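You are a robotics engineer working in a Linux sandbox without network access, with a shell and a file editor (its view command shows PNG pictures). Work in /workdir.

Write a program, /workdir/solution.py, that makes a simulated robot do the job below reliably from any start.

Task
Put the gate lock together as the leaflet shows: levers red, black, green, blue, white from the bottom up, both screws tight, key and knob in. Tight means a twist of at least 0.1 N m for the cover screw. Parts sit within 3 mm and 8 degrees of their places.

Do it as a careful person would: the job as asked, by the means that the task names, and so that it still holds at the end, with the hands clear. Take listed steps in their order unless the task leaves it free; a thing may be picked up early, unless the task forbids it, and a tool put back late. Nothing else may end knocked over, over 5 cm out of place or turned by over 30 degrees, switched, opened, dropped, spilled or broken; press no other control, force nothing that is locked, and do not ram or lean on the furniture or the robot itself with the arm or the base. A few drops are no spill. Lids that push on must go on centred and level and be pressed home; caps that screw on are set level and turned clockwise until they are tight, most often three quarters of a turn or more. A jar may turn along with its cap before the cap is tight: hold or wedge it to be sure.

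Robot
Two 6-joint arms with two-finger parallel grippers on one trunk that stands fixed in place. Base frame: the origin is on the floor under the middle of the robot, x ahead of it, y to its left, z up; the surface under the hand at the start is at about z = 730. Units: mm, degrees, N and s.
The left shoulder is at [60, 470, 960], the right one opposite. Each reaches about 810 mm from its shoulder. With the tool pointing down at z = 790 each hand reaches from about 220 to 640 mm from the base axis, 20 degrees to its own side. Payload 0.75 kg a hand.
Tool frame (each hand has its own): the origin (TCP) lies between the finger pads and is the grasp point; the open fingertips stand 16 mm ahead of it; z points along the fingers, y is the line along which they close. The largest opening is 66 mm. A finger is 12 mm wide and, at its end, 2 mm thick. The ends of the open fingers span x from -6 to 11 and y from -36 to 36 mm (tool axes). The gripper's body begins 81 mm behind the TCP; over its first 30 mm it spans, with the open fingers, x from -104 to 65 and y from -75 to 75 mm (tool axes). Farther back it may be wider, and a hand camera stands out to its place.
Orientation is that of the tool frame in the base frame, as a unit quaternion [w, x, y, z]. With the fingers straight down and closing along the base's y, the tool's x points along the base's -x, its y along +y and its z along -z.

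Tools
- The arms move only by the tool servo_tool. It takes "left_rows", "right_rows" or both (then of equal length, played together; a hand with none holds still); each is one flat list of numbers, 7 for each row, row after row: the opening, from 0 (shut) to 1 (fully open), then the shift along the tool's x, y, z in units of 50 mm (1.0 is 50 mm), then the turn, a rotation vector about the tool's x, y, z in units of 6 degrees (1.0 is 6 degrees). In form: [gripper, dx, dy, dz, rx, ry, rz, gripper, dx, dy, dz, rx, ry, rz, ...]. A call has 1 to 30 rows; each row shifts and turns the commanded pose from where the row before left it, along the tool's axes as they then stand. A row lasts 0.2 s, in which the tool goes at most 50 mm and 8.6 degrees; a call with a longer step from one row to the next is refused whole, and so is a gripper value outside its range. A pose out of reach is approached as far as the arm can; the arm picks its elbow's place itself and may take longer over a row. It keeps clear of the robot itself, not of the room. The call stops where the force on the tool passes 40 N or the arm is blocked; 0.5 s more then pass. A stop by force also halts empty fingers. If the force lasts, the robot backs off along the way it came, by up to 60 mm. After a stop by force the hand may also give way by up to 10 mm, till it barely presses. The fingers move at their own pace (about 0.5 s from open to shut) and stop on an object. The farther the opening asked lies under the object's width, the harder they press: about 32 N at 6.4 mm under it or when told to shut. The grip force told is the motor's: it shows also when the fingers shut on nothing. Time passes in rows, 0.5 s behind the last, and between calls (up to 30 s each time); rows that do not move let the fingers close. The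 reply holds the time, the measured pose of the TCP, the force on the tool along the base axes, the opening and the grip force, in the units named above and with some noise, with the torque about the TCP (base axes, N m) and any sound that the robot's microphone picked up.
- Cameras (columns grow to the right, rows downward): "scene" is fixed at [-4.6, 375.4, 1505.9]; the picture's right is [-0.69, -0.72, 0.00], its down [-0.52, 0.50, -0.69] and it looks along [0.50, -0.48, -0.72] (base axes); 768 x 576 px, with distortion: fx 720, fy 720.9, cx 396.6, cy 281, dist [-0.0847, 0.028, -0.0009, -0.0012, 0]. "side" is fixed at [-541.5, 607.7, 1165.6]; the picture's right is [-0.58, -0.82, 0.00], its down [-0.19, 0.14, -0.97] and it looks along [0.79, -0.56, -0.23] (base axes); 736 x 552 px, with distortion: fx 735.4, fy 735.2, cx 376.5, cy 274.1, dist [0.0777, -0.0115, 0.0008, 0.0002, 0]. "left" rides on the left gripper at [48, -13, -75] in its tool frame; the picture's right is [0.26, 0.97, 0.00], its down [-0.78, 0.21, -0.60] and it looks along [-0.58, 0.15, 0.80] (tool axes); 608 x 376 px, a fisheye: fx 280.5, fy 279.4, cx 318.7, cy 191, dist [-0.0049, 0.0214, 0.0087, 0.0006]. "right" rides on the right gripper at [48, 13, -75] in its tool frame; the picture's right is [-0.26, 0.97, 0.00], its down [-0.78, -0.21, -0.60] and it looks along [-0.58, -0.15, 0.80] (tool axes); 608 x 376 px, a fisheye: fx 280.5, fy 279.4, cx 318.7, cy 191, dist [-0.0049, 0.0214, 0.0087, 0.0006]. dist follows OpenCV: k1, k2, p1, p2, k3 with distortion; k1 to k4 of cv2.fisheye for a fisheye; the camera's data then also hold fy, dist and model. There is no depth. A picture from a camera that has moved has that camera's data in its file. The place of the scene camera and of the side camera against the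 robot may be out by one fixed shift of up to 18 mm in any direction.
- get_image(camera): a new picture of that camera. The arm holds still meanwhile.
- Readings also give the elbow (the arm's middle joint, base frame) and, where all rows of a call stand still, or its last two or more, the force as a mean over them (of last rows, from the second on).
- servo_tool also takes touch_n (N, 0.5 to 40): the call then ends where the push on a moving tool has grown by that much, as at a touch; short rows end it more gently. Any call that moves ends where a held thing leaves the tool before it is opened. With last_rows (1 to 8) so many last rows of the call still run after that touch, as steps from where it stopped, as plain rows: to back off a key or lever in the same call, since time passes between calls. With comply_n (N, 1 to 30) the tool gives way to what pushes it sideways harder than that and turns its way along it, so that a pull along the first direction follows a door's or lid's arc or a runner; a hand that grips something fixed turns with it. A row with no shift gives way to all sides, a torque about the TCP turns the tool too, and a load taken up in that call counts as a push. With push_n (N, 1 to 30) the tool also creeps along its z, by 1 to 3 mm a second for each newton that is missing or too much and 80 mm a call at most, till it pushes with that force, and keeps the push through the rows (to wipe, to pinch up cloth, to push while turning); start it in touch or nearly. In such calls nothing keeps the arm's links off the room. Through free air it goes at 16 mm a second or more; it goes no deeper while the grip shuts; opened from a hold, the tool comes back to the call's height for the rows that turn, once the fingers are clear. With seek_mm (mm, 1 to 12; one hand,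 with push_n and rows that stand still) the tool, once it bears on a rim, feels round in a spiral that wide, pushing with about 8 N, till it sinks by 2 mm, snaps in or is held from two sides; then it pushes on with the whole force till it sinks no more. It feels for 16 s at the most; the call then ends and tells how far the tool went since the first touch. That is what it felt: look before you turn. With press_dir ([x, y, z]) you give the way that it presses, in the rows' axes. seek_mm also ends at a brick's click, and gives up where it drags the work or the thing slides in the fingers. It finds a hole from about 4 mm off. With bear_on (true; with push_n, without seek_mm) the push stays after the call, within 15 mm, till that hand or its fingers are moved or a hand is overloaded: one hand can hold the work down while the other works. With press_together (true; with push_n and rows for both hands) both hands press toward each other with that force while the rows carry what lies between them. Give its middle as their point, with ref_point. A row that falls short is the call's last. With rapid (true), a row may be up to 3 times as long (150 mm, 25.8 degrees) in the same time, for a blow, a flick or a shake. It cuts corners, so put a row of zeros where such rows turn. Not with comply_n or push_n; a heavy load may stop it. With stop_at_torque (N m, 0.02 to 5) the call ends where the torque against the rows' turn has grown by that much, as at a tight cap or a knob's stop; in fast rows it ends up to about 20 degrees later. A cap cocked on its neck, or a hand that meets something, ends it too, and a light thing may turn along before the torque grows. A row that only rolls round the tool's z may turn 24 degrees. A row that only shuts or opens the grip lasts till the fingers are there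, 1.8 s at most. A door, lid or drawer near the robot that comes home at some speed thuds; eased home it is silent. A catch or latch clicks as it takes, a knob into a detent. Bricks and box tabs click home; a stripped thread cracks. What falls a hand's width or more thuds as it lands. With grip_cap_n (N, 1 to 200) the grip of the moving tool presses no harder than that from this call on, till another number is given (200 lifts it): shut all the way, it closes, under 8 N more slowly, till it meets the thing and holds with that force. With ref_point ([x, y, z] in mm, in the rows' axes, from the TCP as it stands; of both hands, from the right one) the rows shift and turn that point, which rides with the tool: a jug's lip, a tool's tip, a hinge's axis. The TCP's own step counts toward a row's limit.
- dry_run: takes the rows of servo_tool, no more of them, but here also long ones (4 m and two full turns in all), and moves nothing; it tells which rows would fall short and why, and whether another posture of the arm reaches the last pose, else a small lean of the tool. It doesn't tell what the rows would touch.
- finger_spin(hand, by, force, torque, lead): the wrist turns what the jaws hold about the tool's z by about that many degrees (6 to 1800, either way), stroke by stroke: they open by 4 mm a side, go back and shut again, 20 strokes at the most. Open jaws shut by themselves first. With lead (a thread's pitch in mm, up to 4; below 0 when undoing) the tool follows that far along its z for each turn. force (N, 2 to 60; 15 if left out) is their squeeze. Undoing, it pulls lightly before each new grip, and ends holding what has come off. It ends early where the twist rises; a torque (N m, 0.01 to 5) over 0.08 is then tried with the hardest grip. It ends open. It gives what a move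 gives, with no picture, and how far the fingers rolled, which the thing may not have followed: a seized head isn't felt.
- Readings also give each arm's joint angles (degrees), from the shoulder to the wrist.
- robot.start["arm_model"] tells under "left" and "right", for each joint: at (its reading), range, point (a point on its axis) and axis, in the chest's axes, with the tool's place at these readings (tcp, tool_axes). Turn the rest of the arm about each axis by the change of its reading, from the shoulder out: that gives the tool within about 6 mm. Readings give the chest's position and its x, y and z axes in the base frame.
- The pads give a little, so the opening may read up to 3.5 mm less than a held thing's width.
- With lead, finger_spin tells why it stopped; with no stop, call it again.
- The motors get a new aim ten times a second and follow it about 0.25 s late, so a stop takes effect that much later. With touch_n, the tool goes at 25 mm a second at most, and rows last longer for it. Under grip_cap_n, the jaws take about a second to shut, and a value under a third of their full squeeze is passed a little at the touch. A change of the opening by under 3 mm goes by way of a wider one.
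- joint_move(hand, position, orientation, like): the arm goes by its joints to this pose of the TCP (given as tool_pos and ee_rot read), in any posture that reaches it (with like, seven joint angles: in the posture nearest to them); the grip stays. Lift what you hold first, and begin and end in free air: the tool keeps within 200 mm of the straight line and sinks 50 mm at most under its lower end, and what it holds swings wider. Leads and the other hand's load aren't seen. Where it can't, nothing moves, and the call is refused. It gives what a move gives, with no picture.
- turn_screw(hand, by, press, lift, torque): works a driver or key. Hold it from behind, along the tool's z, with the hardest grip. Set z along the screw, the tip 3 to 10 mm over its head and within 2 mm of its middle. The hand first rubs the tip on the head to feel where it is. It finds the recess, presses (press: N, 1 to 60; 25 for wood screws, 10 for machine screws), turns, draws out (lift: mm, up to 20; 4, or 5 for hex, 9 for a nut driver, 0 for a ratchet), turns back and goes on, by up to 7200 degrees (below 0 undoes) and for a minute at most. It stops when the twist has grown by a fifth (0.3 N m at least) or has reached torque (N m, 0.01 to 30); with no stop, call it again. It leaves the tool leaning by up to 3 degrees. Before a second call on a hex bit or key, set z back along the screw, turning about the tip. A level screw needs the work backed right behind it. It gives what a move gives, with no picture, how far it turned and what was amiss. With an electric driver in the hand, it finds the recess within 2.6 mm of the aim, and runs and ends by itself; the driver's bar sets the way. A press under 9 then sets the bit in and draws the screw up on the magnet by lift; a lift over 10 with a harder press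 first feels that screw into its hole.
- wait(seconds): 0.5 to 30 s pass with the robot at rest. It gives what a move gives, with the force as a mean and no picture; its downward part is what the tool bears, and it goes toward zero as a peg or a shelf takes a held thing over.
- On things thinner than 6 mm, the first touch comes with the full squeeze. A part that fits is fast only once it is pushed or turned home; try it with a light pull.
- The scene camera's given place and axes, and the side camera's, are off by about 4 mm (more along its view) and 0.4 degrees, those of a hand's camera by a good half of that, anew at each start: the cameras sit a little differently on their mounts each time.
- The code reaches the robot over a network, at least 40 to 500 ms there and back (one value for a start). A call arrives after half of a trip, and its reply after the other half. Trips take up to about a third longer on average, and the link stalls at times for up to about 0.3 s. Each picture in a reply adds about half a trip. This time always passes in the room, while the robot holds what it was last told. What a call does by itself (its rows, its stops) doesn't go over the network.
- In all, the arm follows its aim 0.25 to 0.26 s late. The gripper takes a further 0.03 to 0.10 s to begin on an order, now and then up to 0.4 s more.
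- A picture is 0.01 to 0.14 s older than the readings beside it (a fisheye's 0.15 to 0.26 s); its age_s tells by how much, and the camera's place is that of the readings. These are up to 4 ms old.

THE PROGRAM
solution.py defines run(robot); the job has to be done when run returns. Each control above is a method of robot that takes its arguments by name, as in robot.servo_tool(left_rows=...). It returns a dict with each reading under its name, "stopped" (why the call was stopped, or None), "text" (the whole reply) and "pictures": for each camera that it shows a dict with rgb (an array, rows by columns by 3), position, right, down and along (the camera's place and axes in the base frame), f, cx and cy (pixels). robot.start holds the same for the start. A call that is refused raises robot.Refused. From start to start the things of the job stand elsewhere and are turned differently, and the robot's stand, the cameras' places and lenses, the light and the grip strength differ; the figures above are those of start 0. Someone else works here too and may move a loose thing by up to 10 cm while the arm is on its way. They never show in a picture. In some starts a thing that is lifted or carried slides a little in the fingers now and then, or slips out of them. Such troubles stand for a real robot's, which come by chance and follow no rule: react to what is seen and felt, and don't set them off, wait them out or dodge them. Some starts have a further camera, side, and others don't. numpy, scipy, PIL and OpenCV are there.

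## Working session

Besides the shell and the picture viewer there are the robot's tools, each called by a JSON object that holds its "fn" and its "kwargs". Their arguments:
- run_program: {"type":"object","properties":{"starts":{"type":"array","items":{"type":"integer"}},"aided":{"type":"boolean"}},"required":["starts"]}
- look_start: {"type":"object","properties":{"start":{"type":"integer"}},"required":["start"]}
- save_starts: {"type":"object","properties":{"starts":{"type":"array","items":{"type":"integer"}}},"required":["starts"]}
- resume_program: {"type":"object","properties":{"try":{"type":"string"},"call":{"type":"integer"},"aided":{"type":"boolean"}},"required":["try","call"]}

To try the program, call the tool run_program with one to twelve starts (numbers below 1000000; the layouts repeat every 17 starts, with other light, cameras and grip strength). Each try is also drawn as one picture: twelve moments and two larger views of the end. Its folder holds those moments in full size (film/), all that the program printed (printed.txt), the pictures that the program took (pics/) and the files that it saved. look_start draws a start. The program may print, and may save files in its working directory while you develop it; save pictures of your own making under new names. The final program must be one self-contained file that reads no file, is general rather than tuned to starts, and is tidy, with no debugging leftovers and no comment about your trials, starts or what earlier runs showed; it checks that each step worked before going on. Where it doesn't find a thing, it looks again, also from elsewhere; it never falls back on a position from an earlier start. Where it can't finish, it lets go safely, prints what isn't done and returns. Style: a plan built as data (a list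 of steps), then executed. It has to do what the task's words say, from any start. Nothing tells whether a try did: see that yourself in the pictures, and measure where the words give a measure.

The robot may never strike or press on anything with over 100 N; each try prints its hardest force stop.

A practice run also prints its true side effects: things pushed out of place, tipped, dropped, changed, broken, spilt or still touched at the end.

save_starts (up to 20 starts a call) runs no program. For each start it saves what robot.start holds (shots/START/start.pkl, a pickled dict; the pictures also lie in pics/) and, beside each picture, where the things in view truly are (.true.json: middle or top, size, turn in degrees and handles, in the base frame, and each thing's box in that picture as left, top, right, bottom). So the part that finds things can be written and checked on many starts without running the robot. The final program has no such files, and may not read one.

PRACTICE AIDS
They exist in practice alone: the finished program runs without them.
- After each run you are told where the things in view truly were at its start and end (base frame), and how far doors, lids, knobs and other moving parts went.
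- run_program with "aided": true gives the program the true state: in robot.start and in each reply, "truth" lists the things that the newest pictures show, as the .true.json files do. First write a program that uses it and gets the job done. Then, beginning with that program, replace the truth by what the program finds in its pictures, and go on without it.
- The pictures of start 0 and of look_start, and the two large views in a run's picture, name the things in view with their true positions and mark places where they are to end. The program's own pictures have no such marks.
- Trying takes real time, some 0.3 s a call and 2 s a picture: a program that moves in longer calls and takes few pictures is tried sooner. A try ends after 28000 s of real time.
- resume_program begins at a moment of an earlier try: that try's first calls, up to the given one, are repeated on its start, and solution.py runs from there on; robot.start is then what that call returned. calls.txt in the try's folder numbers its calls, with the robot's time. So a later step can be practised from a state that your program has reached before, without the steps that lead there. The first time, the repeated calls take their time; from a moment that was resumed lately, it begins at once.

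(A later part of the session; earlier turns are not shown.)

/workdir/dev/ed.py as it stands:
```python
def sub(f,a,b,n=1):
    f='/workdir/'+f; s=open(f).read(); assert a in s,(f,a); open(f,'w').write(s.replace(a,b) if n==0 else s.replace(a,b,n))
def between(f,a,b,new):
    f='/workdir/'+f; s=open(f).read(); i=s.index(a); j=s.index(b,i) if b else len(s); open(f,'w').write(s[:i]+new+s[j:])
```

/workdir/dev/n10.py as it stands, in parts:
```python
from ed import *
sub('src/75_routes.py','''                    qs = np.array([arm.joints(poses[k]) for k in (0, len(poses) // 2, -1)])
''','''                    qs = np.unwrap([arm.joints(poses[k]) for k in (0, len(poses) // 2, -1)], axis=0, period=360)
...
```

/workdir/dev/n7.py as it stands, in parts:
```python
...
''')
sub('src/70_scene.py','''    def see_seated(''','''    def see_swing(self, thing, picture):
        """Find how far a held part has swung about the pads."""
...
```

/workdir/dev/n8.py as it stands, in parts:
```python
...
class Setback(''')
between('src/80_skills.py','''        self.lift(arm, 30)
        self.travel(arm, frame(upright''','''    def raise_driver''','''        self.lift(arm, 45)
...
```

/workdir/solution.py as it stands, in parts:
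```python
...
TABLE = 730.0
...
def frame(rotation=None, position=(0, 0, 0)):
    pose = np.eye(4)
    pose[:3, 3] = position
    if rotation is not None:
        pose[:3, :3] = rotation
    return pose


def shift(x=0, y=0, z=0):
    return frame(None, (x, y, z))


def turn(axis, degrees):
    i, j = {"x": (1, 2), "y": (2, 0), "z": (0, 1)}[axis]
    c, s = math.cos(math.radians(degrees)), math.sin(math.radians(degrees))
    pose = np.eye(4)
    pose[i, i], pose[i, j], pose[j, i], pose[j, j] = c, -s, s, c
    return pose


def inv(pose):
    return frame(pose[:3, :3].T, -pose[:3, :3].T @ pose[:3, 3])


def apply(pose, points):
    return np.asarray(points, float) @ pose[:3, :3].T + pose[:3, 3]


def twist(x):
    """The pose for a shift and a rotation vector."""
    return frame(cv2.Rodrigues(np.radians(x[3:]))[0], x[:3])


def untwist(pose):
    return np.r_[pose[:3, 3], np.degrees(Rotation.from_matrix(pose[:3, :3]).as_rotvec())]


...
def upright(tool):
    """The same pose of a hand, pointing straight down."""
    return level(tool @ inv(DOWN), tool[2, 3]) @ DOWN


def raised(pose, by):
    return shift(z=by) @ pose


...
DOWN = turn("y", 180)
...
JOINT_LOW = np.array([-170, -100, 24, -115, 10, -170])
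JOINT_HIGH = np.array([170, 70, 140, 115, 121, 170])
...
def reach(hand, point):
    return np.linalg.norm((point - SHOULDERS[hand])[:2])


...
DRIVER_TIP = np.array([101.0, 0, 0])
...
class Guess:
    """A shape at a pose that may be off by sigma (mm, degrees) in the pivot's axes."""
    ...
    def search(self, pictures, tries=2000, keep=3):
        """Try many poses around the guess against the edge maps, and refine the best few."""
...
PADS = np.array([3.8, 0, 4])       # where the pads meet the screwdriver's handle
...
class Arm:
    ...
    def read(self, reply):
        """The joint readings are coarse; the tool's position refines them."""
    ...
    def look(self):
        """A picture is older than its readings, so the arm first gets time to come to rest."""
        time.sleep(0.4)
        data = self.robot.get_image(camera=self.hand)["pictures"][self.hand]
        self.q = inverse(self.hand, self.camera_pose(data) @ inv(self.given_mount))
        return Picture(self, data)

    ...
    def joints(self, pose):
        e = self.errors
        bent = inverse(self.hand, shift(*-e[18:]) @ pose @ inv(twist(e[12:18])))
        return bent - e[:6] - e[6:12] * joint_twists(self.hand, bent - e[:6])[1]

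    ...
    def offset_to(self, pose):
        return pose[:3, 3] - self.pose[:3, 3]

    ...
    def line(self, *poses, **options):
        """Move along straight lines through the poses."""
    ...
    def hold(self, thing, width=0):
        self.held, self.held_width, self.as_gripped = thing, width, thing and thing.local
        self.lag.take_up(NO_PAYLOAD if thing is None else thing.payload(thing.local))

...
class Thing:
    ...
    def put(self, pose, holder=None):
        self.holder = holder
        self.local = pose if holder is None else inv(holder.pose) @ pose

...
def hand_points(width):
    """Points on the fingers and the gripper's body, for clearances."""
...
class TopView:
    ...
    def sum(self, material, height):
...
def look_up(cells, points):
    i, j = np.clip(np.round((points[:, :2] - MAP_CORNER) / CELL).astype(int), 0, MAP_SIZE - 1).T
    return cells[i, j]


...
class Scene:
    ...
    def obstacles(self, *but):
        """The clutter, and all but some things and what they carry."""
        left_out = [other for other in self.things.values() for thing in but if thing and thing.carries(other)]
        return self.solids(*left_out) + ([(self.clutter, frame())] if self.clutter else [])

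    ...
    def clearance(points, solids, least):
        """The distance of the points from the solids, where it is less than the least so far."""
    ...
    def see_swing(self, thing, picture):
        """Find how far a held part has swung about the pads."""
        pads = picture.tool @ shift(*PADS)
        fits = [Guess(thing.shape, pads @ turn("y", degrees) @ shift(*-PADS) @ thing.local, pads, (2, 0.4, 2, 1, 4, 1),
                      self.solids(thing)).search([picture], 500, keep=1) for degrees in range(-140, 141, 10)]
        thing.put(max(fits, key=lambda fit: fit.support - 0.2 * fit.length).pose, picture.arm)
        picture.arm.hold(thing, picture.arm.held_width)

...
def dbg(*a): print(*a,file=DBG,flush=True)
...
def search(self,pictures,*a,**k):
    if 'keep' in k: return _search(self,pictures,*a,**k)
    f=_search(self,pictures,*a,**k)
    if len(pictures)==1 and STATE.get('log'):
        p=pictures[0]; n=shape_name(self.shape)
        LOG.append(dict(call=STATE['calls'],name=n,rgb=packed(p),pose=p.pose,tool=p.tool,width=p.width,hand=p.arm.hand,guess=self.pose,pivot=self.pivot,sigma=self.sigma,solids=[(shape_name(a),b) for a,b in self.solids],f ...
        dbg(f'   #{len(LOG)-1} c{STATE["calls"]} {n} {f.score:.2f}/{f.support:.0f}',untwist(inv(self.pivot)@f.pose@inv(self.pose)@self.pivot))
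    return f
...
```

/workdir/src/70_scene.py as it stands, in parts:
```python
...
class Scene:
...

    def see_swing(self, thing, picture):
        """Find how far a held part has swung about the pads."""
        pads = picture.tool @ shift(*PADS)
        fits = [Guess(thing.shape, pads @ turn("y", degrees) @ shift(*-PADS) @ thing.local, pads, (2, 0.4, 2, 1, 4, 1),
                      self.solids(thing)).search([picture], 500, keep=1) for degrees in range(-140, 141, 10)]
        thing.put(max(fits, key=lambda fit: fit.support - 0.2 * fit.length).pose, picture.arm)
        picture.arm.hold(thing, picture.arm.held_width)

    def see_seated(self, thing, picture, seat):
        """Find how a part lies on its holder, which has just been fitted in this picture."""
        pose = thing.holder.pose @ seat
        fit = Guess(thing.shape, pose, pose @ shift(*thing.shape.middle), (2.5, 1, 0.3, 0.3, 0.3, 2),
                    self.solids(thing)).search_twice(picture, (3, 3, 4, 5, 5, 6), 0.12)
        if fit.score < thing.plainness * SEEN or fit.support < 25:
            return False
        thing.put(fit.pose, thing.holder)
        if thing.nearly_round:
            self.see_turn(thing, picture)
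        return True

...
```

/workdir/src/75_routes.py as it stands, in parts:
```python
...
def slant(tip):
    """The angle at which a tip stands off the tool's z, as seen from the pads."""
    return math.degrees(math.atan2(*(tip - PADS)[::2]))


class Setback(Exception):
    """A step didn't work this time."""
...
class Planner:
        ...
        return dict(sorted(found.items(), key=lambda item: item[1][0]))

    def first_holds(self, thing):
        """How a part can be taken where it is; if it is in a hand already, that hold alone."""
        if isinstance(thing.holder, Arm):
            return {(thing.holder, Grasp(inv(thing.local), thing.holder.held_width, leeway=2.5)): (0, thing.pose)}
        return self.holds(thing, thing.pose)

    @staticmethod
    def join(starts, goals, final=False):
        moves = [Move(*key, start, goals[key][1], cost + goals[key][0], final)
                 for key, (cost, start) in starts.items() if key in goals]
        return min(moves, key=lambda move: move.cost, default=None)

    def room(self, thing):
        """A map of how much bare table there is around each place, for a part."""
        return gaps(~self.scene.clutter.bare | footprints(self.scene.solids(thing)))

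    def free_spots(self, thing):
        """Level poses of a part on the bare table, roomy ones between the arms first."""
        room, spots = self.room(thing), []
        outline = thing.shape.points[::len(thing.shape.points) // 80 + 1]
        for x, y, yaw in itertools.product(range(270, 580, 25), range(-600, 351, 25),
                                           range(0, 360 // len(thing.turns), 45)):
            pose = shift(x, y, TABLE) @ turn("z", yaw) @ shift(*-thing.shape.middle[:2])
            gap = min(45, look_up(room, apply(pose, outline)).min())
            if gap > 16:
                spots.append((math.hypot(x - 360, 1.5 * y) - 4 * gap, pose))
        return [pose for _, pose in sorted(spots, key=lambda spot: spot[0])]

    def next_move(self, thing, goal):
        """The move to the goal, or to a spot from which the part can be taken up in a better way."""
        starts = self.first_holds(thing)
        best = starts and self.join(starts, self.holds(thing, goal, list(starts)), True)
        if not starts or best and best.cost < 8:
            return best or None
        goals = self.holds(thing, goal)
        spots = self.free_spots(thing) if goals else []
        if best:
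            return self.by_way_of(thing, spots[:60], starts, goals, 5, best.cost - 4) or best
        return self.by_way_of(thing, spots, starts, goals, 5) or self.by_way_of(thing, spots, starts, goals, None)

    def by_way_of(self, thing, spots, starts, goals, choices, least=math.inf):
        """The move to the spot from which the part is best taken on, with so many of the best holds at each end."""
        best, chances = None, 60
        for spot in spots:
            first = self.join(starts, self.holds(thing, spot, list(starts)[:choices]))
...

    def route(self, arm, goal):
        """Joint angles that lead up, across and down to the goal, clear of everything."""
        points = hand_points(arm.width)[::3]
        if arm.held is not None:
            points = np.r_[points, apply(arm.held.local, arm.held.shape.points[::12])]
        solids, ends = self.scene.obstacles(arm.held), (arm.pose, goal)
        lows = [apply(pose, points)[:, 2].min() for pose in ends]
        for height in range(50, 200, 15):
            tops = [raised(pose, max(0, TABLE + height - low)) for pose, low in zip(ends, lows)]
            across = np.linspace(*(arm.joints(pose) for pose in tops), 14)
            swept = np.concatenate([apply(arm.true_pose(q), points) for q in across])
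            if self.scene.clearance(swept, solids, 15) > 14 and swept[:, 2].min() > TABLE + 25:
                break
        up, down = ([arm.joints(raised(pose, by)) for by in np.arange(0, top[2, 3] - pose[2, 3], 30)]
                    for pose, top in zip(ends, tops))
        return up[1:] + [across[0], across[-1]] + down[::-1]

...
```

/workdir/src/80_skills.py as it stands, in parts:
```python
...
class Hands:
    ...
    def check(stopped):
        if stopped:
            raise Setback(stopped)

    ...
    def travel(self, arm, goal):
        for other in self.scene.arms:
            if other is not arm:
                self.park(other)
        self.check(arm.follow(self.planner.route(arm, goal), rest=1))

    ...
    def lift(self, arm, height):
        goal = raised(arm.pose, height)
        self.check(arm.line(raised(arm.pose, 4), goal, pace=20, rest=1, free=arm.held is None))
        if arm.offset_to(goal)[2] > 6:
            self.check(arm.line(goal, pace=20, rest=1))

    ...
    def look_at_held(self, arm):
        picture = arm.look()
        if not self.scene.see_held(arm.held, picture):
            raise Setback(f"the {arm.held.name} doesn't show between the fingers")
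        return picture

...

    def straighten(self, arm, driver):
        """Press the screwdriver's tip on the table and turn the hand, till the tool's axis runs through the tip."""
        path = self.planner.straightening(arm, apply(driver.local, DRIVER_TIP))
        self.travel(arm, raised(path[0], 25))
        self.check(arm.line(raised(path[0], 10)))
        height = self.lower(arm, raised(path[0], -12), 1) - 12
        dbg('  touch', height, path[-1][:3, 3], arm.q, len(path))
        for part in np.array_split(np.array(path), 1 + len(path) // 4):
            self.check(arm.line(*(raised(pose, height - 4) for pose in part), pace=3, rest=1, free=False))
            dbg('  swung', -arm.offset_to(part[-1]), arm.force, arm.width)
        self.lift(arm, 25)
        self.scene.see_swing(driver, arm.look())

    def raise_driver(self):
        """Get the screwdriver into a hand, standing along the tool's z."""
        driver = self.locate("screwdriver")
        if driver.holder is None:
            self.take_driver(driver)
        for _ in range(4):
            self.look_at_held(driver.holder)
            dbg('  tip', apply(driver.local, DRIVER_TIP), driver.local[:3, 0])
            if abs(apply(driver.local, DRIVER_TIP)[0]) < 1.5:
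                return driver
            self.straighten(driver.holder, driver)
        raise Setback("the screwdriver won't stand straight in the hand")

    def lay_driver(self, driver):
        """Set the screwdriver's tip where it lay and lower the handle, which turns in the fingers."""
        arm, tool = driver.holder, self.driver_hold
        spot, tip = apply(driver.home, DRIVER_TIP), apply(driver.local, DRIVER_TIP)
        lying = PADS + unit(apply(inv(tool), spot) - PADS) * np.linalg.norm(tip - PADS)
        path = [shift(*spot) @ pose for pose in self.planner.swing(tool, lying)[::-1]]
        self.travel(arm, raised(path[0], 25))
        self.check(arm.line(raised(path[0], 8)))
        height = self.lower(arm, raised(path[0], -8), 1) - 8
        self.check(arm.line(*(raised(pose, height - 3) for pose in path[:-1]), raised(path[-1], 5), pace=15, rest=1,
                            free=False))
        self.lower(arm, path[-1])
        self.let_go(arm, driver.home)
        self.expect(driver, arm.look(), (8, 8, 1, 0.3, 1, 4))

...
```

```bash
cd /workdir; cat dev/harness.py dev/x0.py build.py dev/lg.sh; cat runs/049_start69/dbg.txt | cut -c1-260 | head -120
```

```text
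import pickle, sys, types, time, os, io, traceback
np.set_printoptions(precision=2,suppress=True,linewidth=200)
LOG=[]; STATE={'calls':0}
_m=types.ModuleType('solmod'); sys.modules['solmod']=_m
for _k,_v in list(globals().items()):
    if isinstance(_v,type) and _v.__module__==__name__:
        _v.__module__='solmod'; setattr(_m,_k,_v)
DBG=open('dbg.txt','w'); PICS=open('fitpics.bin','wb')
def dbg(*a): print(*a,file=DBG,flush=True)
T0=time.time(); LIMIT=40
class Timeout(BaseException): pass
class Proxy:
    def __init__(s,r): s.r=r; s.start=r.start; s.Refused=r.Refused; s.truth={}; s.note(r.start); s.t=r.start.get('time',0)
    def note(s,r):
        t=r.get('truth')
        if t is None: return
        s.last=t['things'] if isinstance(t,dict) else t
        for x in s.last:
            k=x['name']
            if k=='cover screw': k=next(n for n in ('cover screw','cover screw2','x') if n=='x' or n not in s.truth or np.linalg.norm(np.array(s.truth[n]['centre'])-x['centre'])<5)
            o=s.truth.get(k)
            if o and k!='x' and np.linalg.norm(np.array(o['centre'])-x['centre'])>4 and k not in STATE.get('own',k): dbg('  MOVED',k,o['centre'],x['centre'],o['yaw'],x['yaw'])
            s.truth[k]=x
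    def __getattr__(s,n):
        def f(**k):
            if time.time()-T0>60*LIMIT or os.path.exists('/workdir/STOP'): raise Timeout()
            r=getattr(s.r,n)(**k); STATE['calls']+=1; s.t=r.get('time',s.t)
            if n=='get_image': s.note(r)
            if n not in('get_image','servo_tool') or r.get('stopped') or 'sound' in r.get('text',''):
                dbg('  !!',n,STATE['calls'],r.get('stopped'),[l for l in r.get('text','').split('\n') if not l.startswith(('left_','right_','chest','time'))])
            return r
        return f
def shape_name(sh):
    for k,v in globals().items():
        if v is sh: return k
    return next((t.name for t in HANDS.scene.things.values() if t.shape is sh),'?')
def packed(p):
    if not hasattr(p,'jpg'):
        b=cv2.imencode('.png',p.rgb)[1].tobytes(); p.jpg=(PICS.tell(),len(b)); PICS.write(b); PICS.flush()
    return p.jpg
_search=Guess.search
def search(self,pictures,*a,**k):
    if 'keep' in k: return _search(self,pictures,*a,**k)
    f=_search(self,pictures,*a,**k)
    if len(pictures)==1 and STATE.get('log'):
        p=pictures[0]; n=shape_name(self.shape)
        LOG.append(dict(call=STATE['calls'],name=n,rgb=packed(p),pose=p.pose,tool=p.tool,width=p.width,hand=p.arm.hand,guess=self.pose,pivot=self.pivot,sigma=self.sigma,solids=[(shape_name(a),b) for a,b in self.solids],fit=f.pose,score=f.score))
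        dbg(f'   #{len(LOG)-1} c{STATE["calls"]} {n} {f.score:.2f}/{f.support:.0f}',untwist(inv(self.pivot)@f.pose@inv(self.pose)@self.pivot))
    return f
Guess.search=search
def wrap(cls,name,after):
    g=getattr(cls,name)
    def f(self,*a,**k):
        r=g(self,*a,**k); after(self,r,*a,**k); return r
    setattr(cls,name,f)
wrap(Hands,'lower',lambda s,r,arm,goal,*a,**k:dbg('  lower',-arm.offset_to(goal),arm.force))
wrap(Hands,'grope',lambda s,r,arm,goal,left,rad:dbg('  grope',rad,r,round(left,1),-arm.offset_to(goal),arm.force))
wrap(Hands,'approach',lambda s,r,g,goal,hs:dbg('  approach',hs[-1],-g.offset(goal)-hs[-1]*UP,untwist(inv(g.above(goal,hs[-1]))@g.arm.pose)[3:]))
wrap(Insert,'line_up',lambda s,r,h,g,b,goal:dbg('  lineup',-g.offset(goal()),g.arm.force,g.arm.q.round()))
wrap(Insert,'aim',lambda s,r,h,arm,b:dbg('  aim',untwist(inv(s.seat)@inv(b.pose)@arm.held.pose)))
wrap(Lay,'adjust',lambda s,r,h,g,b,goal:dbg('  adjusted',-g.offset(goal())@b.pose[:3,:3]))
wrap(Hands,'reach_for',lambda s,r,t,m:dbg('  reach',-m.arm.offset_to(t.pose@m.grasp.pose)))
wrap(Planner,'next_move',lambda s,m,t,g:dbg('  move',m and f'{m.arm.hand} lean {angle(m.grasp.pose[:3,2],-UP):.0f} w {m.grasp.width:.0f} cost {m.cost:.1f} {m.final} {m.start[:3,3]} {m.goal[:3,3]}'))
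wrap(Arm,'grip',lambda s,r,o,**k:dbg('  grip',s.hand,round(o,1),'->',s.width,s.reply[s.hand+'_finger_force']))
def checkpoint(k):
    sc=HANDS.scene
    def ref(x): return x and (x.hand if isinstance(x,Arm) else x.name)
    st=dict(calls=STATE['calls'],arms={h:{a:v for a,v in vars(x).items() if a not in('robot','held','first_picture')}|{'reply':None} for h,x in HANDS.arms.items()},
        things={n:(ref(t.holder),{a:getattr(t,a) for a in('local','landmark','last_seen','home','turned','misses')}|({'rests':t.rests,'wobble':t.wobble} if n=='cover' else {})) for n,t in sc.things.items()},
        sight=[(a.hand,*r) for a,*r in sc.calibration.sightings],cov=sc.calibration.covariance,lying=getattr(HANDS,'driver_hold',None),extra={a:v for a,v in vars(sc).items() if a not in('arms','things','calibration','pictures')})
    import gzip; pickle.dump(st,gzip.open(f'ck{k}.pkl','wb',1))
def restore(path):
    import gzip; st=pickle.load(gzip.open(path,'rb')); sc=HANDS.scene; STATE['calls']=st['calls']; HANDS.driver_hold=st.get('lying')
    for h,d in st['arms'].items(): vars(HANDS.arms[h]).update(d)
    for n,(holder,d) in st['things'].items():
        t=sc.things[n]; vars(t).update(d); t.holder=holder and (HANDS.arms.get(holder) or sc.things[holder])
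        if holder in('case','cover') and n!='case': sc.things[holder].fitted.append(t)
        if holder in HANDS.arms: HANDS.arms[holder].held=t
    sc.calibration.sightings=[(HANDS.arms[h],*r) for h,*r in st['sight']]; sc.calibration.covariance=st['cov']; vars(sc).update(st['extra'])
def truth_poses(T):
    out={}
    M={'lock case':('case',(0,0)),'dead bolt':('bolt',(0,0)),'bevelled latch':('latch',(0,-6)),'brass ward ring':('ring',(0,0)),
       'brass follower':('follower',(-2.7,0)),'lock cover plate':('cover',(0,0)),'gate key':('key',(0,0)),'brass door knob':('knob',(0,0)),
       'screwdriver':('screwdriver',(0,0)),'cover screw':('first screw',(0,0)),'cover screw2':('second screw',(0,0))}
    for c in LEVERS: M[c+'-marked lock lever']=(c+' lever',(27.5,-LEVERS[c][0]/2))
    for k,(n,o) in M.items():
        if k in T:
            t=T[k]; z=t['foot_top_z'][0] if n!='cover' else t['centre'][2]-7
            out[n]=shift(*t['centre'][:2],z)@turn('z',t['yaw'])@shift(-o[0],-o[1])
    return out
def begin(robot,resume=None):
    global HANDS,ROBOT
    ROBOT=Proxy(robot)
    if resume: ROBOT.start=pickle.load(open(os.path.dirname(resume)+'/start.pkl','rb'))
    pickle.dump(ROBOT.start,open('start.pkl','wb'))
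    HANDS=Hands(ROBOT)
    if resume: restore(resume)
    return HANDS
def finish():
    pickle.dump(LOG,open('fits.pkl','wb')); import resource; print('cpu',round(time.process_time()),'MB',resource.getrusage(resource.RUSAGE_SELF).ru_maxrss//1000)
CALLS=[]
_send=Arm.send
def send(self,aims,rest=0,**o):
    a0,q0,t0=self.aim.copy(),self.q.copy(),self.robot.t
    r=_send(self,aims,rest,**o)
    CALLS.append(dict(call=STATE['calls'],hand=self.hand,aim0=a0,q0=q0,aims=np.array(aims),rest=rest,q=self.q.copy(),t0=t0,t=self.robot.t,force=self.force,held=self.held and self.held.name,stopped=r,pose=self.pose,tag=STATE.get('tag'),lagstate=self.lag.state.copy(),direction=self.direction.copy(),torque=self.reply[self.hand+'_wrist_torque']))
    return r
Arm.send=send
_finish=finish
def finish(): pickle.dump(CALLS,open('calls.pkl','wb')); _finish()

wrap(Arm,'roll',lambda s,r,d,**k:d>50 and s.width<15 and dbg('  roll',d,k.get('stop_at_torque'),(r or '')[:60],round(s.twist,3),round(s.q[5]),s.width,s.force,[(x['centre'],x['yaw']) for x in ROBOT.last if x['name'] in('cover screw',) and x['centre'][2]>745]))
wrap(Scene,'see_seated',lambda s,r,t,p,seat:dbg('  seated',t.name,r,untwist(inv(seat)@t.local)))
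wrap(Hands,'drag',lambda s,r,arm,step:dbg('  drag',step,arm.pose[:3,3],arm.force))
wrap(Scene,'find',lambda s,r,t,*a:STATE.get('log') and dbg('  find',t.name,r,r and untwist(t.pose)))
wrap(Scene,'see_turn',lambda s,r,t,p,*a:dbg('  turn',round(heading(t.pose))))
def true_seat(step):
    '''true pose of the part against its seat, if the newest picture shows both'''
    name=getattr(step,'part',None); now={}
    for x in getattr(ROBOT,'last',[]): now.setdefault(x['name'],x)
    T=truth_poses(ROBOT.truth)
    if name is None or 'case' not in T: return ''
    if 'screw' in name: return [np.round([*apply(inv(T['case']),x['centre']),x['yaw']],1) for x in ROBOT.last if x['name']=='cover screw' and x['centre'][2]>745]
    if name not in T: return '?'
    return untwist(inv(T['case']@(shift(z=29.4) if step.base=='cover' else frame())@step.seat)@T[name])[[0,1,2,5]].round(1)
TRUE={'bolt':'dead bolt','latch':'bevelled latch','ring':'brass ward ring','follower':'brass follower','cover':'lock cover plate','key':'gate key','knob':'brass door knob'}
RESUME=None; STEPS=None; FAILS=1; VARIANT=0
def main(robot):
    H=begin(robot,RESUME); fails=0
    for k in STEPS or range(len(PLAN)):
        st=PLAN[k]; checkpoint(k); dbg('STEP',k,st,'call',STATE['calls'],'t',H.robot.t,'wall',round(time.time()-T0)); part=getattr(st,'part','')
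        STATE['own']=(TRUE.get(part),part.replace(' lever','-marked lock lever'))
        STATE['log']=k>0; c=STATE['calls']
        try: ok=carry_out(st,H)
        except Exception: ok=False; print(traceback.format_exc()[-600:])
        r=true_seat(st); dbg('  TRUE',k,part,r)
        if not ok:
            print('FAILED',k,'from call',c); fails+=1
            if fails>=FAILS or k in(0,11): break
            carry_out(Withdraw(),H)
    checkpoint(99); print('end',STATE['calls'],H.robot.t)
    carry_out(Withdraw(),H)
_recover=Hands.recover
def recover(s): dbg('  SETBACK',STATE['calls'],sys.exc_info()[1]); _recover(s)
Hands.recover=recover

def run(robot):
    try: main(robot)
    except Setback as e: print('setback',e)
    except Timeout: print('TIMEOUT',STATE['calls'])
    except Exception: print(traceback.format_exc())
    finish()

import sys,glob
src=''.join(open(f).read() for f in sorted(glob.glob('/workdir/src/*.py')))
open('/workdir/dev/lock.py','w').write(src)
if sys.argv[1:]==['final']: open('/workdir/solution.py','w').write(src)
elif sys.argv[1:]:
    extra=open('/workdir/dev/harness.py').read()+open(sys.argv[1]).read()+'\n'+'\n'.join(sys.argv[2:])+'\n'
    open('/workdir/solution.py','w').write(src+'\n\n'+extra)
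#!/bin/bash
# lg.sh RUN from_step to_step [pattern]
awk -v a=$2 -v b=$3 '/^STEP/{s=$2} s>=a&&s<=b' runs/$1*/dbg.txt | grep -E "${4:-STEP|TRUE|SETBACK|MOVED lock case|!!|move|find|drag|stance|twists|turn|lower|seek|seated}" | sed -e 's/  */ /g; s/\[ /[/g; s/ \]/]/g' | cut -c1-170
STEP 14 tighten the first screw call 132 t 228.4 wall 1
   #0 c134 DRIVER 0.72/401 [ 1.46 -0.51  0.16 -0.    0.11  0.22]
   #1 c134 DRIVER 0.72/400 [ 1.47 -0.5   0.17 -0.    0.12  0.23]
  approach 20 [-0.98  0.75  0.54] [-0.2   0.01  0.09]
  approach 5 [0.87 1.22 0.66] [0.06 0.01 0.06]
  lower [ 0.52  0.78 -0.42] [0.6 0.8 1.7]
  reach [ 0.52  0.78 -0.42]
  grip right 0 -> 31.6 29.2
  MOVED cross screwdriver [250.0, -108.0, 745.0] [251.0, -107.0, 791.0] -95.0 -96.0
   #2 c142 DRIVER 0.59/345 [ 0.36 -0.43  0.41 -0.62 -0.03  0.44]
   #3 c142 DRIVER 0.59/346 [ 0.42 -0.3   0.51 -1.31  0.11  0.5 ]
  tip [170.67   0.71   2.91] [ 1.    0.01 -0.  ]
  lower [ 1.26  0.87 12.72] [-1.6 -3.1  6.5]
  touch 0.7217678376044887 [ 444.48 -190.48  900.82] [ 57.81  44.72  89.9  -79.3   92.06 133.9 ] 15
  swung [ 2.3  -2.92 -3.79] [ 1.7  1.9 -3.4] 31.4
  swung [ 2.27 -3.35 -2.21] [ 0.2 -1.7 -2.5] 31.3
  swung [ 3.72 -8.32 -2.15] [ 0.3 -1.8 -3.7] 31.3
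  swung [ 4.66 -8.89 -2.66] [-3.7 -6.1  0.1] 31.3
  MOVED cross screwdriver [251.0, -107.0, 791.0] [426.0, -184.0, 857.0] -96.0 142.0
   #4 c155 DRIVER 0.57/407 [ 0.35  0.2  -0.54  0.23 -0.85 -0.  ]
   #5 c155 DRIVER 0.57/412 [ 0.43  0.25 -0.8   0.39 -1.04  0.2 ]
  tip [ 64.49  -1.71 161.19] [ 0.33 -0.01  0.94]
  lower [ 2.45 -0.99 14.46] [-0.5  0.3  9.8]
  touch 2.457990856615993 [ 446.03 -188.63  902.47] [ 38.86  26.96  83.08 -15.37  67.77  84.3 ] 5
  swung [ 0.59  1.12 -0.83] [-2.9 -2.1 -1.7] 31.3
  swung [ 3.88 -7.81 -1.23] [-2.7 -4.7 -0.2] 31.3
   #6 c165 DRIVER 0.54/356 [ 0.05  0.02 -0.07  0.03 -0.1   0.06]
   #7 c165 DRIVER 0.52/363 [-0.09 -0.    0.15 -0.18  0.27 -0.28]
  tip [ 51.11  -1.62 164.91] [ 0.25 -0.01  0.97]
  lower [ 0.07 -0.76 15.02] [ 0.2 -0.1  7.6]
  touch 3.021086207421945 [ 445.97 -188.7   901.69] [36.96 27.38 81.65 -9.71 69.45 80.3 ] 4
  swung [ 1.14 -0.3   1.34] [-3.2 -1.9 -0.4] 31.3
  swung [ 2.4  -4.26 -0.35] [-2.6 -4.4 -1. ] 31.3
   #8 c174 DRIVER 0.50/335 [-0.07 -0.1   0.23 -0.13  0.34  0.04]
   #9 c174 DRIVER 0.48/323 [-0.34 -0.08  0.64 -0.4   0.86 -0.66]
  tip [ 44.4   -1.44 166.62] [ 0.2  -0.01  0.98]
  lower [ 2.41 -1.36 14.96] [ 1.  -1.3 11.3]
  touch 2.95868516646874 [ 445.86 -188.84  901.57] [35.86 27.58 81.16 -7.51 69.45 78.7 ] 4
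  swung [0.51 0.04 1.66] [-1.2  0.  -1.4] 31.3
  swung [ 2.84 -4.3  -0.04] [-0.7 -2.6 -1.4] 31.3
  SETBACK 183 the screwdriver won't stand straight in the hand
   #10 c184 DRIVER 0.52/343 [ 0.02 -0.02 -0.    0.03  0.08  0.11]
   #11 c184 DRIVER 0.52/340 [ 0.07 -0.05 -0.08  0.14 -0.05  0.45]
  tip [ 44.98  -2.32 166.32] [ 0.21 -0.02  0.98]
  lower [ 2.96 -1.64 15.  ] [ 1.2  0.1 12.2]
  touch 3.001459404410525 [ 446.42 -188.16  901.44] [36.01 27.65 81.1  -8.   69.23 78.9 ] 4
  swung [ 1.49 -0.82  2.11] [-2.2 -2.3 -2.1] 31.3
  swung [ 3.37 -5.19 -2.38] [-1.3 -2.1  0.2] 31.3
  MOVED cross screwdriver [430.0, -178.0, 860.0] [429.0, -180.0, 854.0] 140.0 144.0
   #12 c194 DRIVER 0.55/357 [-0.03 -0.03  0.06 -0.    0.05  0.08]
   #13 c194 DRIVER 0.54/352 [-0.11 -0.06  0.18 -0.07  0.16 -0.01]
  tip [ 49.    -3.13 165.38] [ 0.23 -0.02  0.97]
  lower [ 0.93 -0.99 14.95] [ 0.1 -0.4  9.3]
  touch 2.9480072224838523 [ 446.94 -187.54  901.57] [36.67 27.57 81.32 -9.11 69.23 80.1 ] 4
  swung [ 2.04 -1.7   1.68] [-2.2 -3.2  1. ] 31.3
  swung [ 4.16 -5.27 -1.42] [-2.5 -3.6 -1. ] 31.3
   #14 c204 DRIVER 0.54/344 [-0.01 -0.05  0.08 -0.02  0.26  0.12]
   #15 c204 DRIVER 0.51/332 [-0.17 -0.07  0.38 -0.2   0.69 -0.14]
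  tip [ 46.45  -3.3  165.85] [ 0.22 -0.02  0.98]
  lower [ 1.58 -1.42 15.05] [ 1.3 -0.9 12. ]
  touch 3.046528881482459 [ 447.05 -187.41  901.37] [36.23 27.73 80.99 -8.19 69.43 79.2 ] 4
  swung [ 0.38 -0.47  3.26] [-2.5 -2.1 -1.7] 31.3
  swung [ 5.14 -6.41 -0.91] [-1.7 -3.7 -0.1] 31.3
   #16 c214 DRIVER 0.56/359 [ 0.01 -0.02  0.04 -0.01  0.11  0.04]
   #17 c214 DRIVER 0.56/369 [ 0.01 -0.03  0.05 -0.03  0.19  0.07]
  tip [ 48.    -3.88 165.4 ] [ 0.23 -0.03  0.97]
  lower [ 1.84 -0.85 15.28] [-0.8 -0.7  9.7]
  touch 3.2812410520282356 [ 447.42 -186.97  901.34] [36.54 27.95 80.63 -8.82 69.65 79.5 ] 4
  swung [ 3.02 -0.7   1.22] [-2.7 -1.1  1.7] 31.3
  swung [ 5.66 -5.03 -1.6 ] [-1.7 -4.3  0.6] 31.3
  MOVED cross screwdriver [434.0, -179.0, 858.0] [434.0, -177.0, 853.0] 143.0 144.0
  SETBACK 223 the screwdriver won't stand straight in the hand
  TRUE 14 first screw [array([  65.9,  -42.5,   31. , -121. ]), array([-67.8,  43.6,  31. , -56. ])]
  lower [-0.28  1.71  0.89] [0.6 1.3 7.3]
  lower [1.29 1.94 0.94] [0.9 0.8 5.6]
  grip right 42 -> 42.1 0.1
  MOVED cross screwdriver [434.0, -177.0, 853.0] [254.0, -104.0, 745.0] 144.0 -96.0
   #18 c237 DRIVER 0.72/393 [-3.55  2.84  0.   -0.   -0.18 -0.5 ]
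   #19 c237 DRIVER 0.72/394 [-3.56  2.83 -0.01 -0.   -0.19 -0.51]
PROBE -42 750 0 right hand would fall short: row 9, 10, 11, 12, 13, 14, 15, 16, 17, 18, 19, 20 (row 9: the arm would meet the robot's body; short by 12.0 mm and 0.0 degrees; no clear posture reaches the last pose from here)
PROBE -42 750 180 right hand would fall short: row 12, 13, 14, 15, 16, 17, 18, 19, 20 (row 12: the arm would meet the robot's body; short by 12.0 mm and 0.0 degrees; no clear posture reaches the last pose from here)
PROBE -42 750 90 right hand would fall short: row 7, 8, 9, 10, 11, 12, 13, 14, 15, 16, 17, 18, 19, 20 (row 7: the arm would meet the robot's body; short by 4.0 mm and 0.0 degrees; no clear posture reaches the last pose from here)
PROBE -42 750 -90 right hand would fall short: row 7, 8, 9, 10, 11, 12, 13, 14, 15, 16, 17, 18, 19, 20 (row 7: the arm would meet the robot's body; short by 4.0 mm and 0.0 degrees; no clear posture reaches the last pose from here)
PROBE -42 900 0 every row is in reach
PROBE -200 750 0 right hand would fall short: row 9, 10, 11, 12, 13, 14, 15, 16, 17, 18, 19, 20 (row 9: the arm would meet the robot's body; short by 12.0 mm and 0.0 degrees; no clear posture reaches the last pose from here)
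PROBE -200 750 180 right hand would fall short: row 12, 13, 14, 15, 16, 17, 18, 19, 20 (row 12: the arm would meet the robot's body; short by 13.0 mm and 0.0 degrees; no clear posture reaches the last pose from here)
PROBE -300 750 0 right hand would fall short: row 9, 10, 11, 12, 13, 14, 15, 16, 17, 18, 19, 20 (row 9: the arm would meet the robot's body; short by 11.0 mm and 0.0 degrees; no clear posture reaches the last pose from here)
PROBE -300 900 180 every row is in reach
```

```bash
cd /workdir/dev; cat ed.py; cat > e1.py <<'EOF'
from ed import *
between('src/75_routes.py','    @staticmethod\n    def swing(tool, tip):','    def route(self, arm, goal):','''    @staticmethod
    def swing(first, last, tip, end):
        """Poses that turn a hand over the origin, where the screwdriver's tip stays while its slant comes to the end."""
        length, start = np.linalg.norm(tip - PADS), slant(tip)
        lean = untwist(inv(first) @ last)[3:]
        return [frame(first[:3, :3]) @ twist(np.r_[0, 0, 0, k * lean])
                @ shift(*-PADS - apply(turn("y", start + k * (end - start)), (0, tip[1], length)))
                for k in np.linspace(0, 1, 2 + int(abs(end - start) / 7))]

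    def straightening(self, arm, tip):
        """A swing on a bare spot of the table that ends with the screwdriver aslant and nearly in line with the hand."""
        side, start = np.sign(tip[0]), abs(slant(tip))
        first, last = (DOWN @ turn("y", -side * lean) for lean in (min(start + 45, 92), 50))
        path = self.swing(first, last, tip, side * min(start, 5))
        room, solids, options = self.room(arm.held), self.scene.obstacles(arm.held), []
        for x, y in itertools.product(range(340, 600, 35), range(-540, 351, 35)):
            if look_up(room, np.array([(x, y)]))[0] > 30 and 330 < reach(arm.hand, np.array([x, y, 0])) < 600:
                for yaw in range(0, 360, 20):
                    poses = [shift(x, y, TABLE) @ turn("z", yaw) @ pose for pose in path]
                    qs = np.unwrap([arm.joints(poses[k]) for k in (0, len(poses) // 2, -1)], axis=0, period=360)
                    margin = min((qs - JOINT_LOW).min(), (JOINT_HIGH - qs).min(), 25)
                    options.append((np.abs(qs[0] - arm.q).sum() / 40 - margin, margin, poses))
        for _, margin, poses in sorted(options, key=lambda option: option[0]):
            points = np.concatenate([apply(pose, hand_points(arm.width)) for pose in poses])
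            shank = np.linspace(apply(poses[-1], PADS), apply(poses[-1], (0, 0, np.linalg.norm(tip))), 12)
            if (margin > 5 and np.abs(points[:, 0] - 430).max() < 210
                    and self.scene.clearance(np.r_[points, shank], solids, 25) > 24):
                return poses
        raise Setback("there is no room to raise the screwdriver")

''')
between('src/80_skills.py','    def straighten(self, arm, driver):','    def raise_driver(self):','''    def straighten(self, arm, driver):
        """Press the screwdriver's tip on the table so that it swings in the fingers, till it lies on the tool's z."""
        tip = apply(driver.local, DRIVER_TIP)
        path, side, push = self.planner.straightening(arm, tip), np.sign(tip[0]), 0
        self.travel(arm, raised(path[0], 25))
        self.check(arm.line(raised(path[0], 10)))
        dbg('  path', path[0][:3, 3], path[-1][:3, 3], arm.q, arm.joints(path[-1]), len(path))
        depths = np.linspace(6 if len(path) > 4 else -3, -3, len(path))
        self.check(arm.line(*(raised(pose, -depth) for pose, depth in zip(path, depths)), pace=6, rest=1, free=False))
        dbg('  swung', -arm.offset_to(path[-1]), arm.force, arm.width)
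        self.scene.see_swing(driver, arm.look())
        for _ in range(8):
            tip = apply(driver.local, DRIVER_TIP)
            dbg('  tip', tip, driver.local[:3, 0], apply(arm.pose, tip), push, arm.force)
            if side * tip[0] < 0.7:
                break
            goal = arm.pose @ shift(0.8 * tip[0] + side * push)
            self.check(arm.line(goal, pace=6, rest=1, free=False))
            push = np.clip(side * arm.offset_to(goal) @ goal[:3, 0], 0, 6)
            self.look_at_held(arm)
        self.lift(arm, 25)

''')
sub('src/80_skills.py','self.planner.swing(tool, lying)[::-1]]','self.planner.swing(tool, upright(tool), lying, slant(tip))[::-1]]')
EOF
python3 e1.py; cd ..; python3 build.py dev/x0.py "STEPS=[14,15,16,17,18]" "LIMIT=20" "ATTEMPTS=1" "RESUME='/workdir/runs/047_start69/ck14.pkl'"; python3 -c "import ast;ast.parse(open('solution.py').read())"
```

```text
def sub(f,a,b,n=1):
    f='/workdir/'+f; s=open(f).read(); assert a in s,(f,a); open(f,'w').write(s.replace(a,b) if n==0 else s.replace(a,b,n))
def between(f,a,b,new):
    f='/workdir/'+f; s=open(f).read(); i=s.index(a); j=s.index(b,i) if b else len(s); open(f,'w').write(s[:i]+new+s[j:])
```

{"fn": "resume_program", "kwargs": {"try": "047_start69", "call": 132, "aided": true}}

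```text
start 69: the program ran to its end; ended at 285 s after 30 calls; force stops 0; side effects: none; picture: runs/050_start69/film.png
truly, at the start (base frame, mm): lock case middle [408.0, -64.0, 748.0], turned -86.0 degrees; dead bolt middle [362.0, -250.0, 742.0], turned 89.0 degrees; brass ward ring middle [570.0, 152.0, 734.0], turned 164.0 degrees; red-marked lock lever middle [447.0, 190.0, 746.0], turned -90.0 degrees; black-marked lock lever middle [293.0, 190.0, 746.0], turned -90.0 degrees; green-marked lock lever middle [500.0, 190.0, 746.0], turned -90.0 degrees; blue-marked lock lever middle [344.0, 190.0, 746.0], turned -90.0 degrees; white-marked lock lever middle [394.0, 190.0, 746.0], turned -90.0 degrees; bevelled latch middle [276.0, -320.0, 742.0], turned 64.0 degrees; brass follower middle [427.0, 281.0, 743.0], turned 91.0 degrees; lock cover plate middle [517.0, -306.0, 751.0], turned -88.0 degrees; gate key middle [527.0, -33.0, 779.0], turned -92.0 degrees; brass door knob middle [556.0, -79.0, 767.0], turned 178.0 degrees; cover screw middle [269.0, 35.0, 742.0], turned -116.0 degrees; cover screw middle [254.0, 125.0, 742.0], turned -74.0 degrees; lever rest middle [395.0, 190.0, 737.0], turned -90.0 degrees
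truly, at the end (base frame, mm): lock case middle [355.0, -83.0, 748.0], turned -87.0 degrees; dead bolt middle [362.0, -250.0, 742.0], turned 89.0 degrees; brass ward ring middle [570.0, 152.0, 734.0], turned 164.0 degrees; red-marked lock lever middle [447.0, 190.0, 746.0], turned -90.0 degrees; black-marked lock lever middle [293.0, 190.0, 746.0], turned -90.0 degrees; green-marked lock lever middle [500.0, 190.0, 746.0], turned -90.0 degrees; blue-marked lock lever middle [344.0, 190.0, 746.0], turned -90.0 degrees; white-marked lock lever middle [394.0, 190.0, 746.0], turned -90.0 degrees; bevelled latch middle [276.0, -320.0, 742.0], turned 64.0 degrees; lock cover plate middle [356.0, -83.0, 767.0], turned -87.0 degrees; gate key middle [527.0, -33.0, 779.0], turned -92.0 degrees; brass door knob middle [556.0, -79.0, 767.0], turned 178.0 degrees; cover screw middle [315.0, -151.0, 761.0], turned -121.0 degrees; cover screw middle [395.0, -13.0, 761.0], turned -56.0 degrees; lever rest middle [395.0, 190.0, 737.0], turned -90.0 degrees; cover rest middle [517.0, -305.0, 737.0], turned -88.0 degrees
tighten the first screw: the screwdriver doesn't show between the fingers
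FAILED 14 from call 132
end 148 258.0
cpu 3 MB 133
```

```bash
cd /workdir; cat runs/050_start69/dbg.txt | cut -c1-260 | head -60; ls runs/050_start69 runs/050_start69/pics
```

```text
STEP 14 tighten the first screw call 132 t 228.4 wall 3
   #0 c134 DRIVER 0.71/401 [ 1.46 -0.55  0.16 -0.    0.11  0.2 ]
   #1 c134 DRIVER 0.71/398 [ 1.49 -0.54  0.19  0.    0.13  0.22]
  approach 20 [-0.55  1.38  1.14] [-0.1  -0.01 -0.05]
  approach 5 [0.7  2.34 0.88] [ 0.16 -0.09 -0.04]
  lower [-2.04 -0.18  0.07] [0.4 0.9 1.4]
  reach [-2.04 -0.18  0.07]
  grip right 0 -> 32.1 28.9
  MOVED cross screwdriver [250.0, -108.0, 745.0] [251.0, -107.0, 792.0] -95.0 -94.0
   #2 c142 DRIVER 0.60/352 [ 0.13 -0.38 -0.25 -0.48  0.3  -0.79]
   #3 c142 DRIVER 0.60/351 [ 0.15 -0.27 -0.3  -1.05  0.37 -0.79]
  tip [169.89  -2.79   2.79] [ 1.   -0.01 -0.  ]
  path [ 443.77 -199.07  899.72] [ 462.76 -306.78  852.95] [   9.37   41.87  101.1    92.     91.52 -143.7 ] [   0.93   31.57  100.85   54.78   69.46 -129.44] 14
  swung [ 3.64 -1.06  9.98] [ 1.8 -1.1  0.5] 30.8
  MOVED cross screwdriver [251.0, -107.0, 792.0] [462.0, -271.0, 803.0] -94.0 98.0
  tip [ 31.28   0.3  168.12] [0.13 0.   0.99] [ 449.77 -200.56  731.39] 0 [ 1.8 -1.1  0.5]
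  MOVED cross screwdriver [462.0, -271.0, 803.0] [463.0, -280.0, 791.0] 98.0 98.0
   #4 c148 DRIVER 0.37/204 [ 0.34 -0.01 -0.28 -0.34 -5.81  0.04]
   #5 c148 DRIVER 0.43/222 [-0.31 -0.02 -3.31 -0.45 -8.47 -0.19]
  SETBACK 148 the screwdriver doesn't show between the fingers
  TRUE 14 first screw [array([  65.8,  -43.5,   31. , -121. ]), array([-67.8,  43.6,  31. , -56. ])]
  lower [-0.02  2.8   8.4 ] [-1.8 -0.7 13.8]
  lower [-1.24  1.67  0.77] [-1.2 -2.4  5.7]
  grip right 42 -> 42.1 0.0
  MOVED cross screwdriver [463.0, -280.0, 791.0] [249.0, -104.0, 745.0] 98.0 -96.0
   #6 c161 DRIVER 0.73/399 [-3.38  0.07  0.03 -0.   -0.04 -0.64]
   #7 c161 DRIVER 0.73/396 [-3.38  0.06  0.01 -0.   -0.06 -0.67]
runs/050_start69:
calls.pkl
calls.txt
ck14.pkl
ck99.pkl
dbg.txt
film
film.png
fitpics.bin
fits.pkl
pics
printed.txt
solution.py
start.pkl

runs/050_start69/pics:
160_right.json
160_right.png
162_right.json
162_right.png
170_right.json
170_right.png
176_right.json
176_right.png
178_right.json
178_right.png
192_right.json
192_right.png
```

View /workdir/runs/050_start69/film.png

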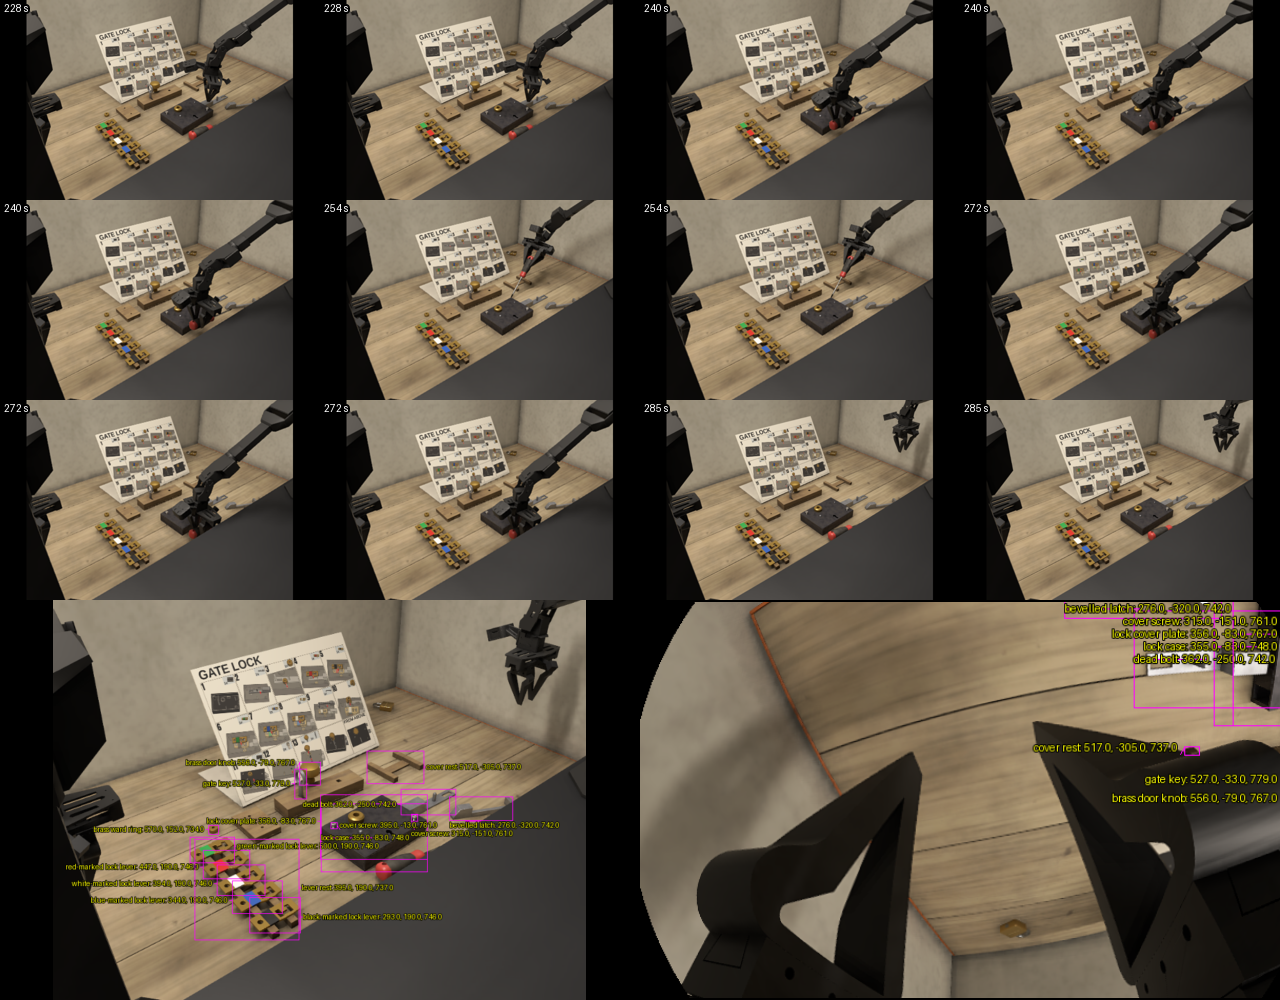

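```bash
cd /workdir/dev; cat > e1.py <<'EOF'
from ed import *
between('src/70_scene.py','    def see_swing(self, thing, picture):','    def see_seated(','''    def see_swing(self, thing, picture):
        """Find how far a held screwdriver has swung about the pads, toward the tool's z or a little past it."""
        pads, start = picture.tool @ shift(*PADS), slant(apply(thing.local, DRIVER_TIP))
        turns = np.arange(-3, abs(start) + 12, 4) * -np.sign(start)
        fits = [Guess(thing.shape, pads @ turn("y", degrees) @ shift(*-PADS) @ thing.local, pads, (1.5, 0.4, 1.5, 1, 2, 1),
                      self.solids(thing)).search([picture], 500, keep=1) for degrees in turns]
        thing.put(max(fits, key=lambda fit: fit.support - 0.2 * fit.length).pose, picture.arm)
        picture.arm.hold(thing, picture.arm.held_width)

''')
sub('src/80_skills.py','''        self.scene.see_swing(driver, arm.look())
        for _ in range(8):
            tip =''','''        for _ in range(8):
            self.scene.see_swing(driver, arm.look())
            tip =''')
sub('src/80_skills.py','''0, 6)
            self.look_at_held(arm)
''','''0, 6)
''')
EOF
python3 e1.py; cd ..; python3 build.py dev/x0.py "STEPS=[14,15,16,17,18]" "LIMIT=20" "ATTEMPTS=1" "RESUME='/workdir/runs/047_start69/ck14.pkl'"; python3 -c "import ast;ast.parse(open('solution.py').read())"
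```

```text
(no output)
```

{"fn": "resume_program", "kwargs": {"try": "047_start69", "call": 132, "aided": true}}

```text
start 69: the program ran to its end; ended at 369 s after 57 calls; force stops 0; side effects: none; picture: runs/051_start69/film.png
truly, at the start (base frame, mm): lock case middle [408.0, -64.0, 748.0], turned -86.0 degrees; dead bolt middle [362.0, -250.0, 742.0], turned 89.0 degrees; brass ward ring middle [570.0, 152.0, 734.0], turned 164.0 degrees; red-marked lock lever middle [447.0, 190.0, 746.0], turned -90.0 degrees; black-marked lock lever middle [293.0, 190.0, 746.0], turned -90.0 degrees; green-marked lock lever middle [500.0, 190.0, 746.0], turned -90.0 degrees; blue-marked lock lever middle [344.0, 190.0, 746.0], turned -90.0 degrees; white-marked lock lever middle [394.0, 190.0, 746.0], turned -90.0 degrees; bevelled latch middle [276.0, -320.0, 742.0], turned 64.0 degrees; brass follower middle [427.0, 281.0, 743.0], turned 91.0 degrees; lock cover plate middle [517.0, -306.0, 751.0], turned -88.0 degrees; gate key middle [527.0, -33.0, 779.0], turned -92.0 degrees; brass door knob middle [556.0, -79.0, 767.0], turned 178.0 degrees; cover screw middle [269.0, 35.0, 742.0], turned -116.0 degrees; cover screw middle [254.0, 125.0, 742.0], turned -74.0 degrees; lever rest middle [395.0, 190.0, 737.0], turned -90.0 degrees
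truly, at the end (base frame, mm): lock case middle [355.0, -83.0, 748.0], turned -87.0 degrees; dead bolt middle [362.0, -250.0, 742.0], turned 89.0 degrees; brass ward ring middle [570.0, 152.0, 734.0], turned 164.0 degrees; red-marked lock lever middle [447.0, 190.0, 746.0], turned -90.0 degrees; black-marked lock lever middle [293.0, 190.0, 746.0], turned -90.0 degrees; green-marked lock lever middle [500.0, 190.0, 746.0], turned -90.0 degrees; blue-marked lock lever middle [344.0, 190.0, 746.0], turned -90.0 degrees; white-marked lock lever middle [394.0, 190.0, 746.0], turned -90.0 degrees; bevelled latch middle [276.0, -320.0, 742.0], turned 64.0 degrees; lock cover plate middle [356.0, -83.0, 767.0], turned -87.0 degrees; gate key middle [527.0, -33.0, 779.0], turned -92.0 degrees; brass door knob middle [556.0, -79.0, 767.0], turned 178.0 degrees; cover screw middle [315.0, -151.0, 761.0], turned -121.0 degrees; cover screw middle [395.0, -13.0, 761.0], turned -131.0 degrees; lever rest middle [395.0, 190.0, 737.0], turned -90.0 degrees; cover rest middle [517.0, -305.0, 737.0], turned -88.0 degrees
tighten the second screw: the screwdriver doesn't show between the fingers
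FAILED 15 from call 175
end 176 341.4
cpu 9 MB 134
```

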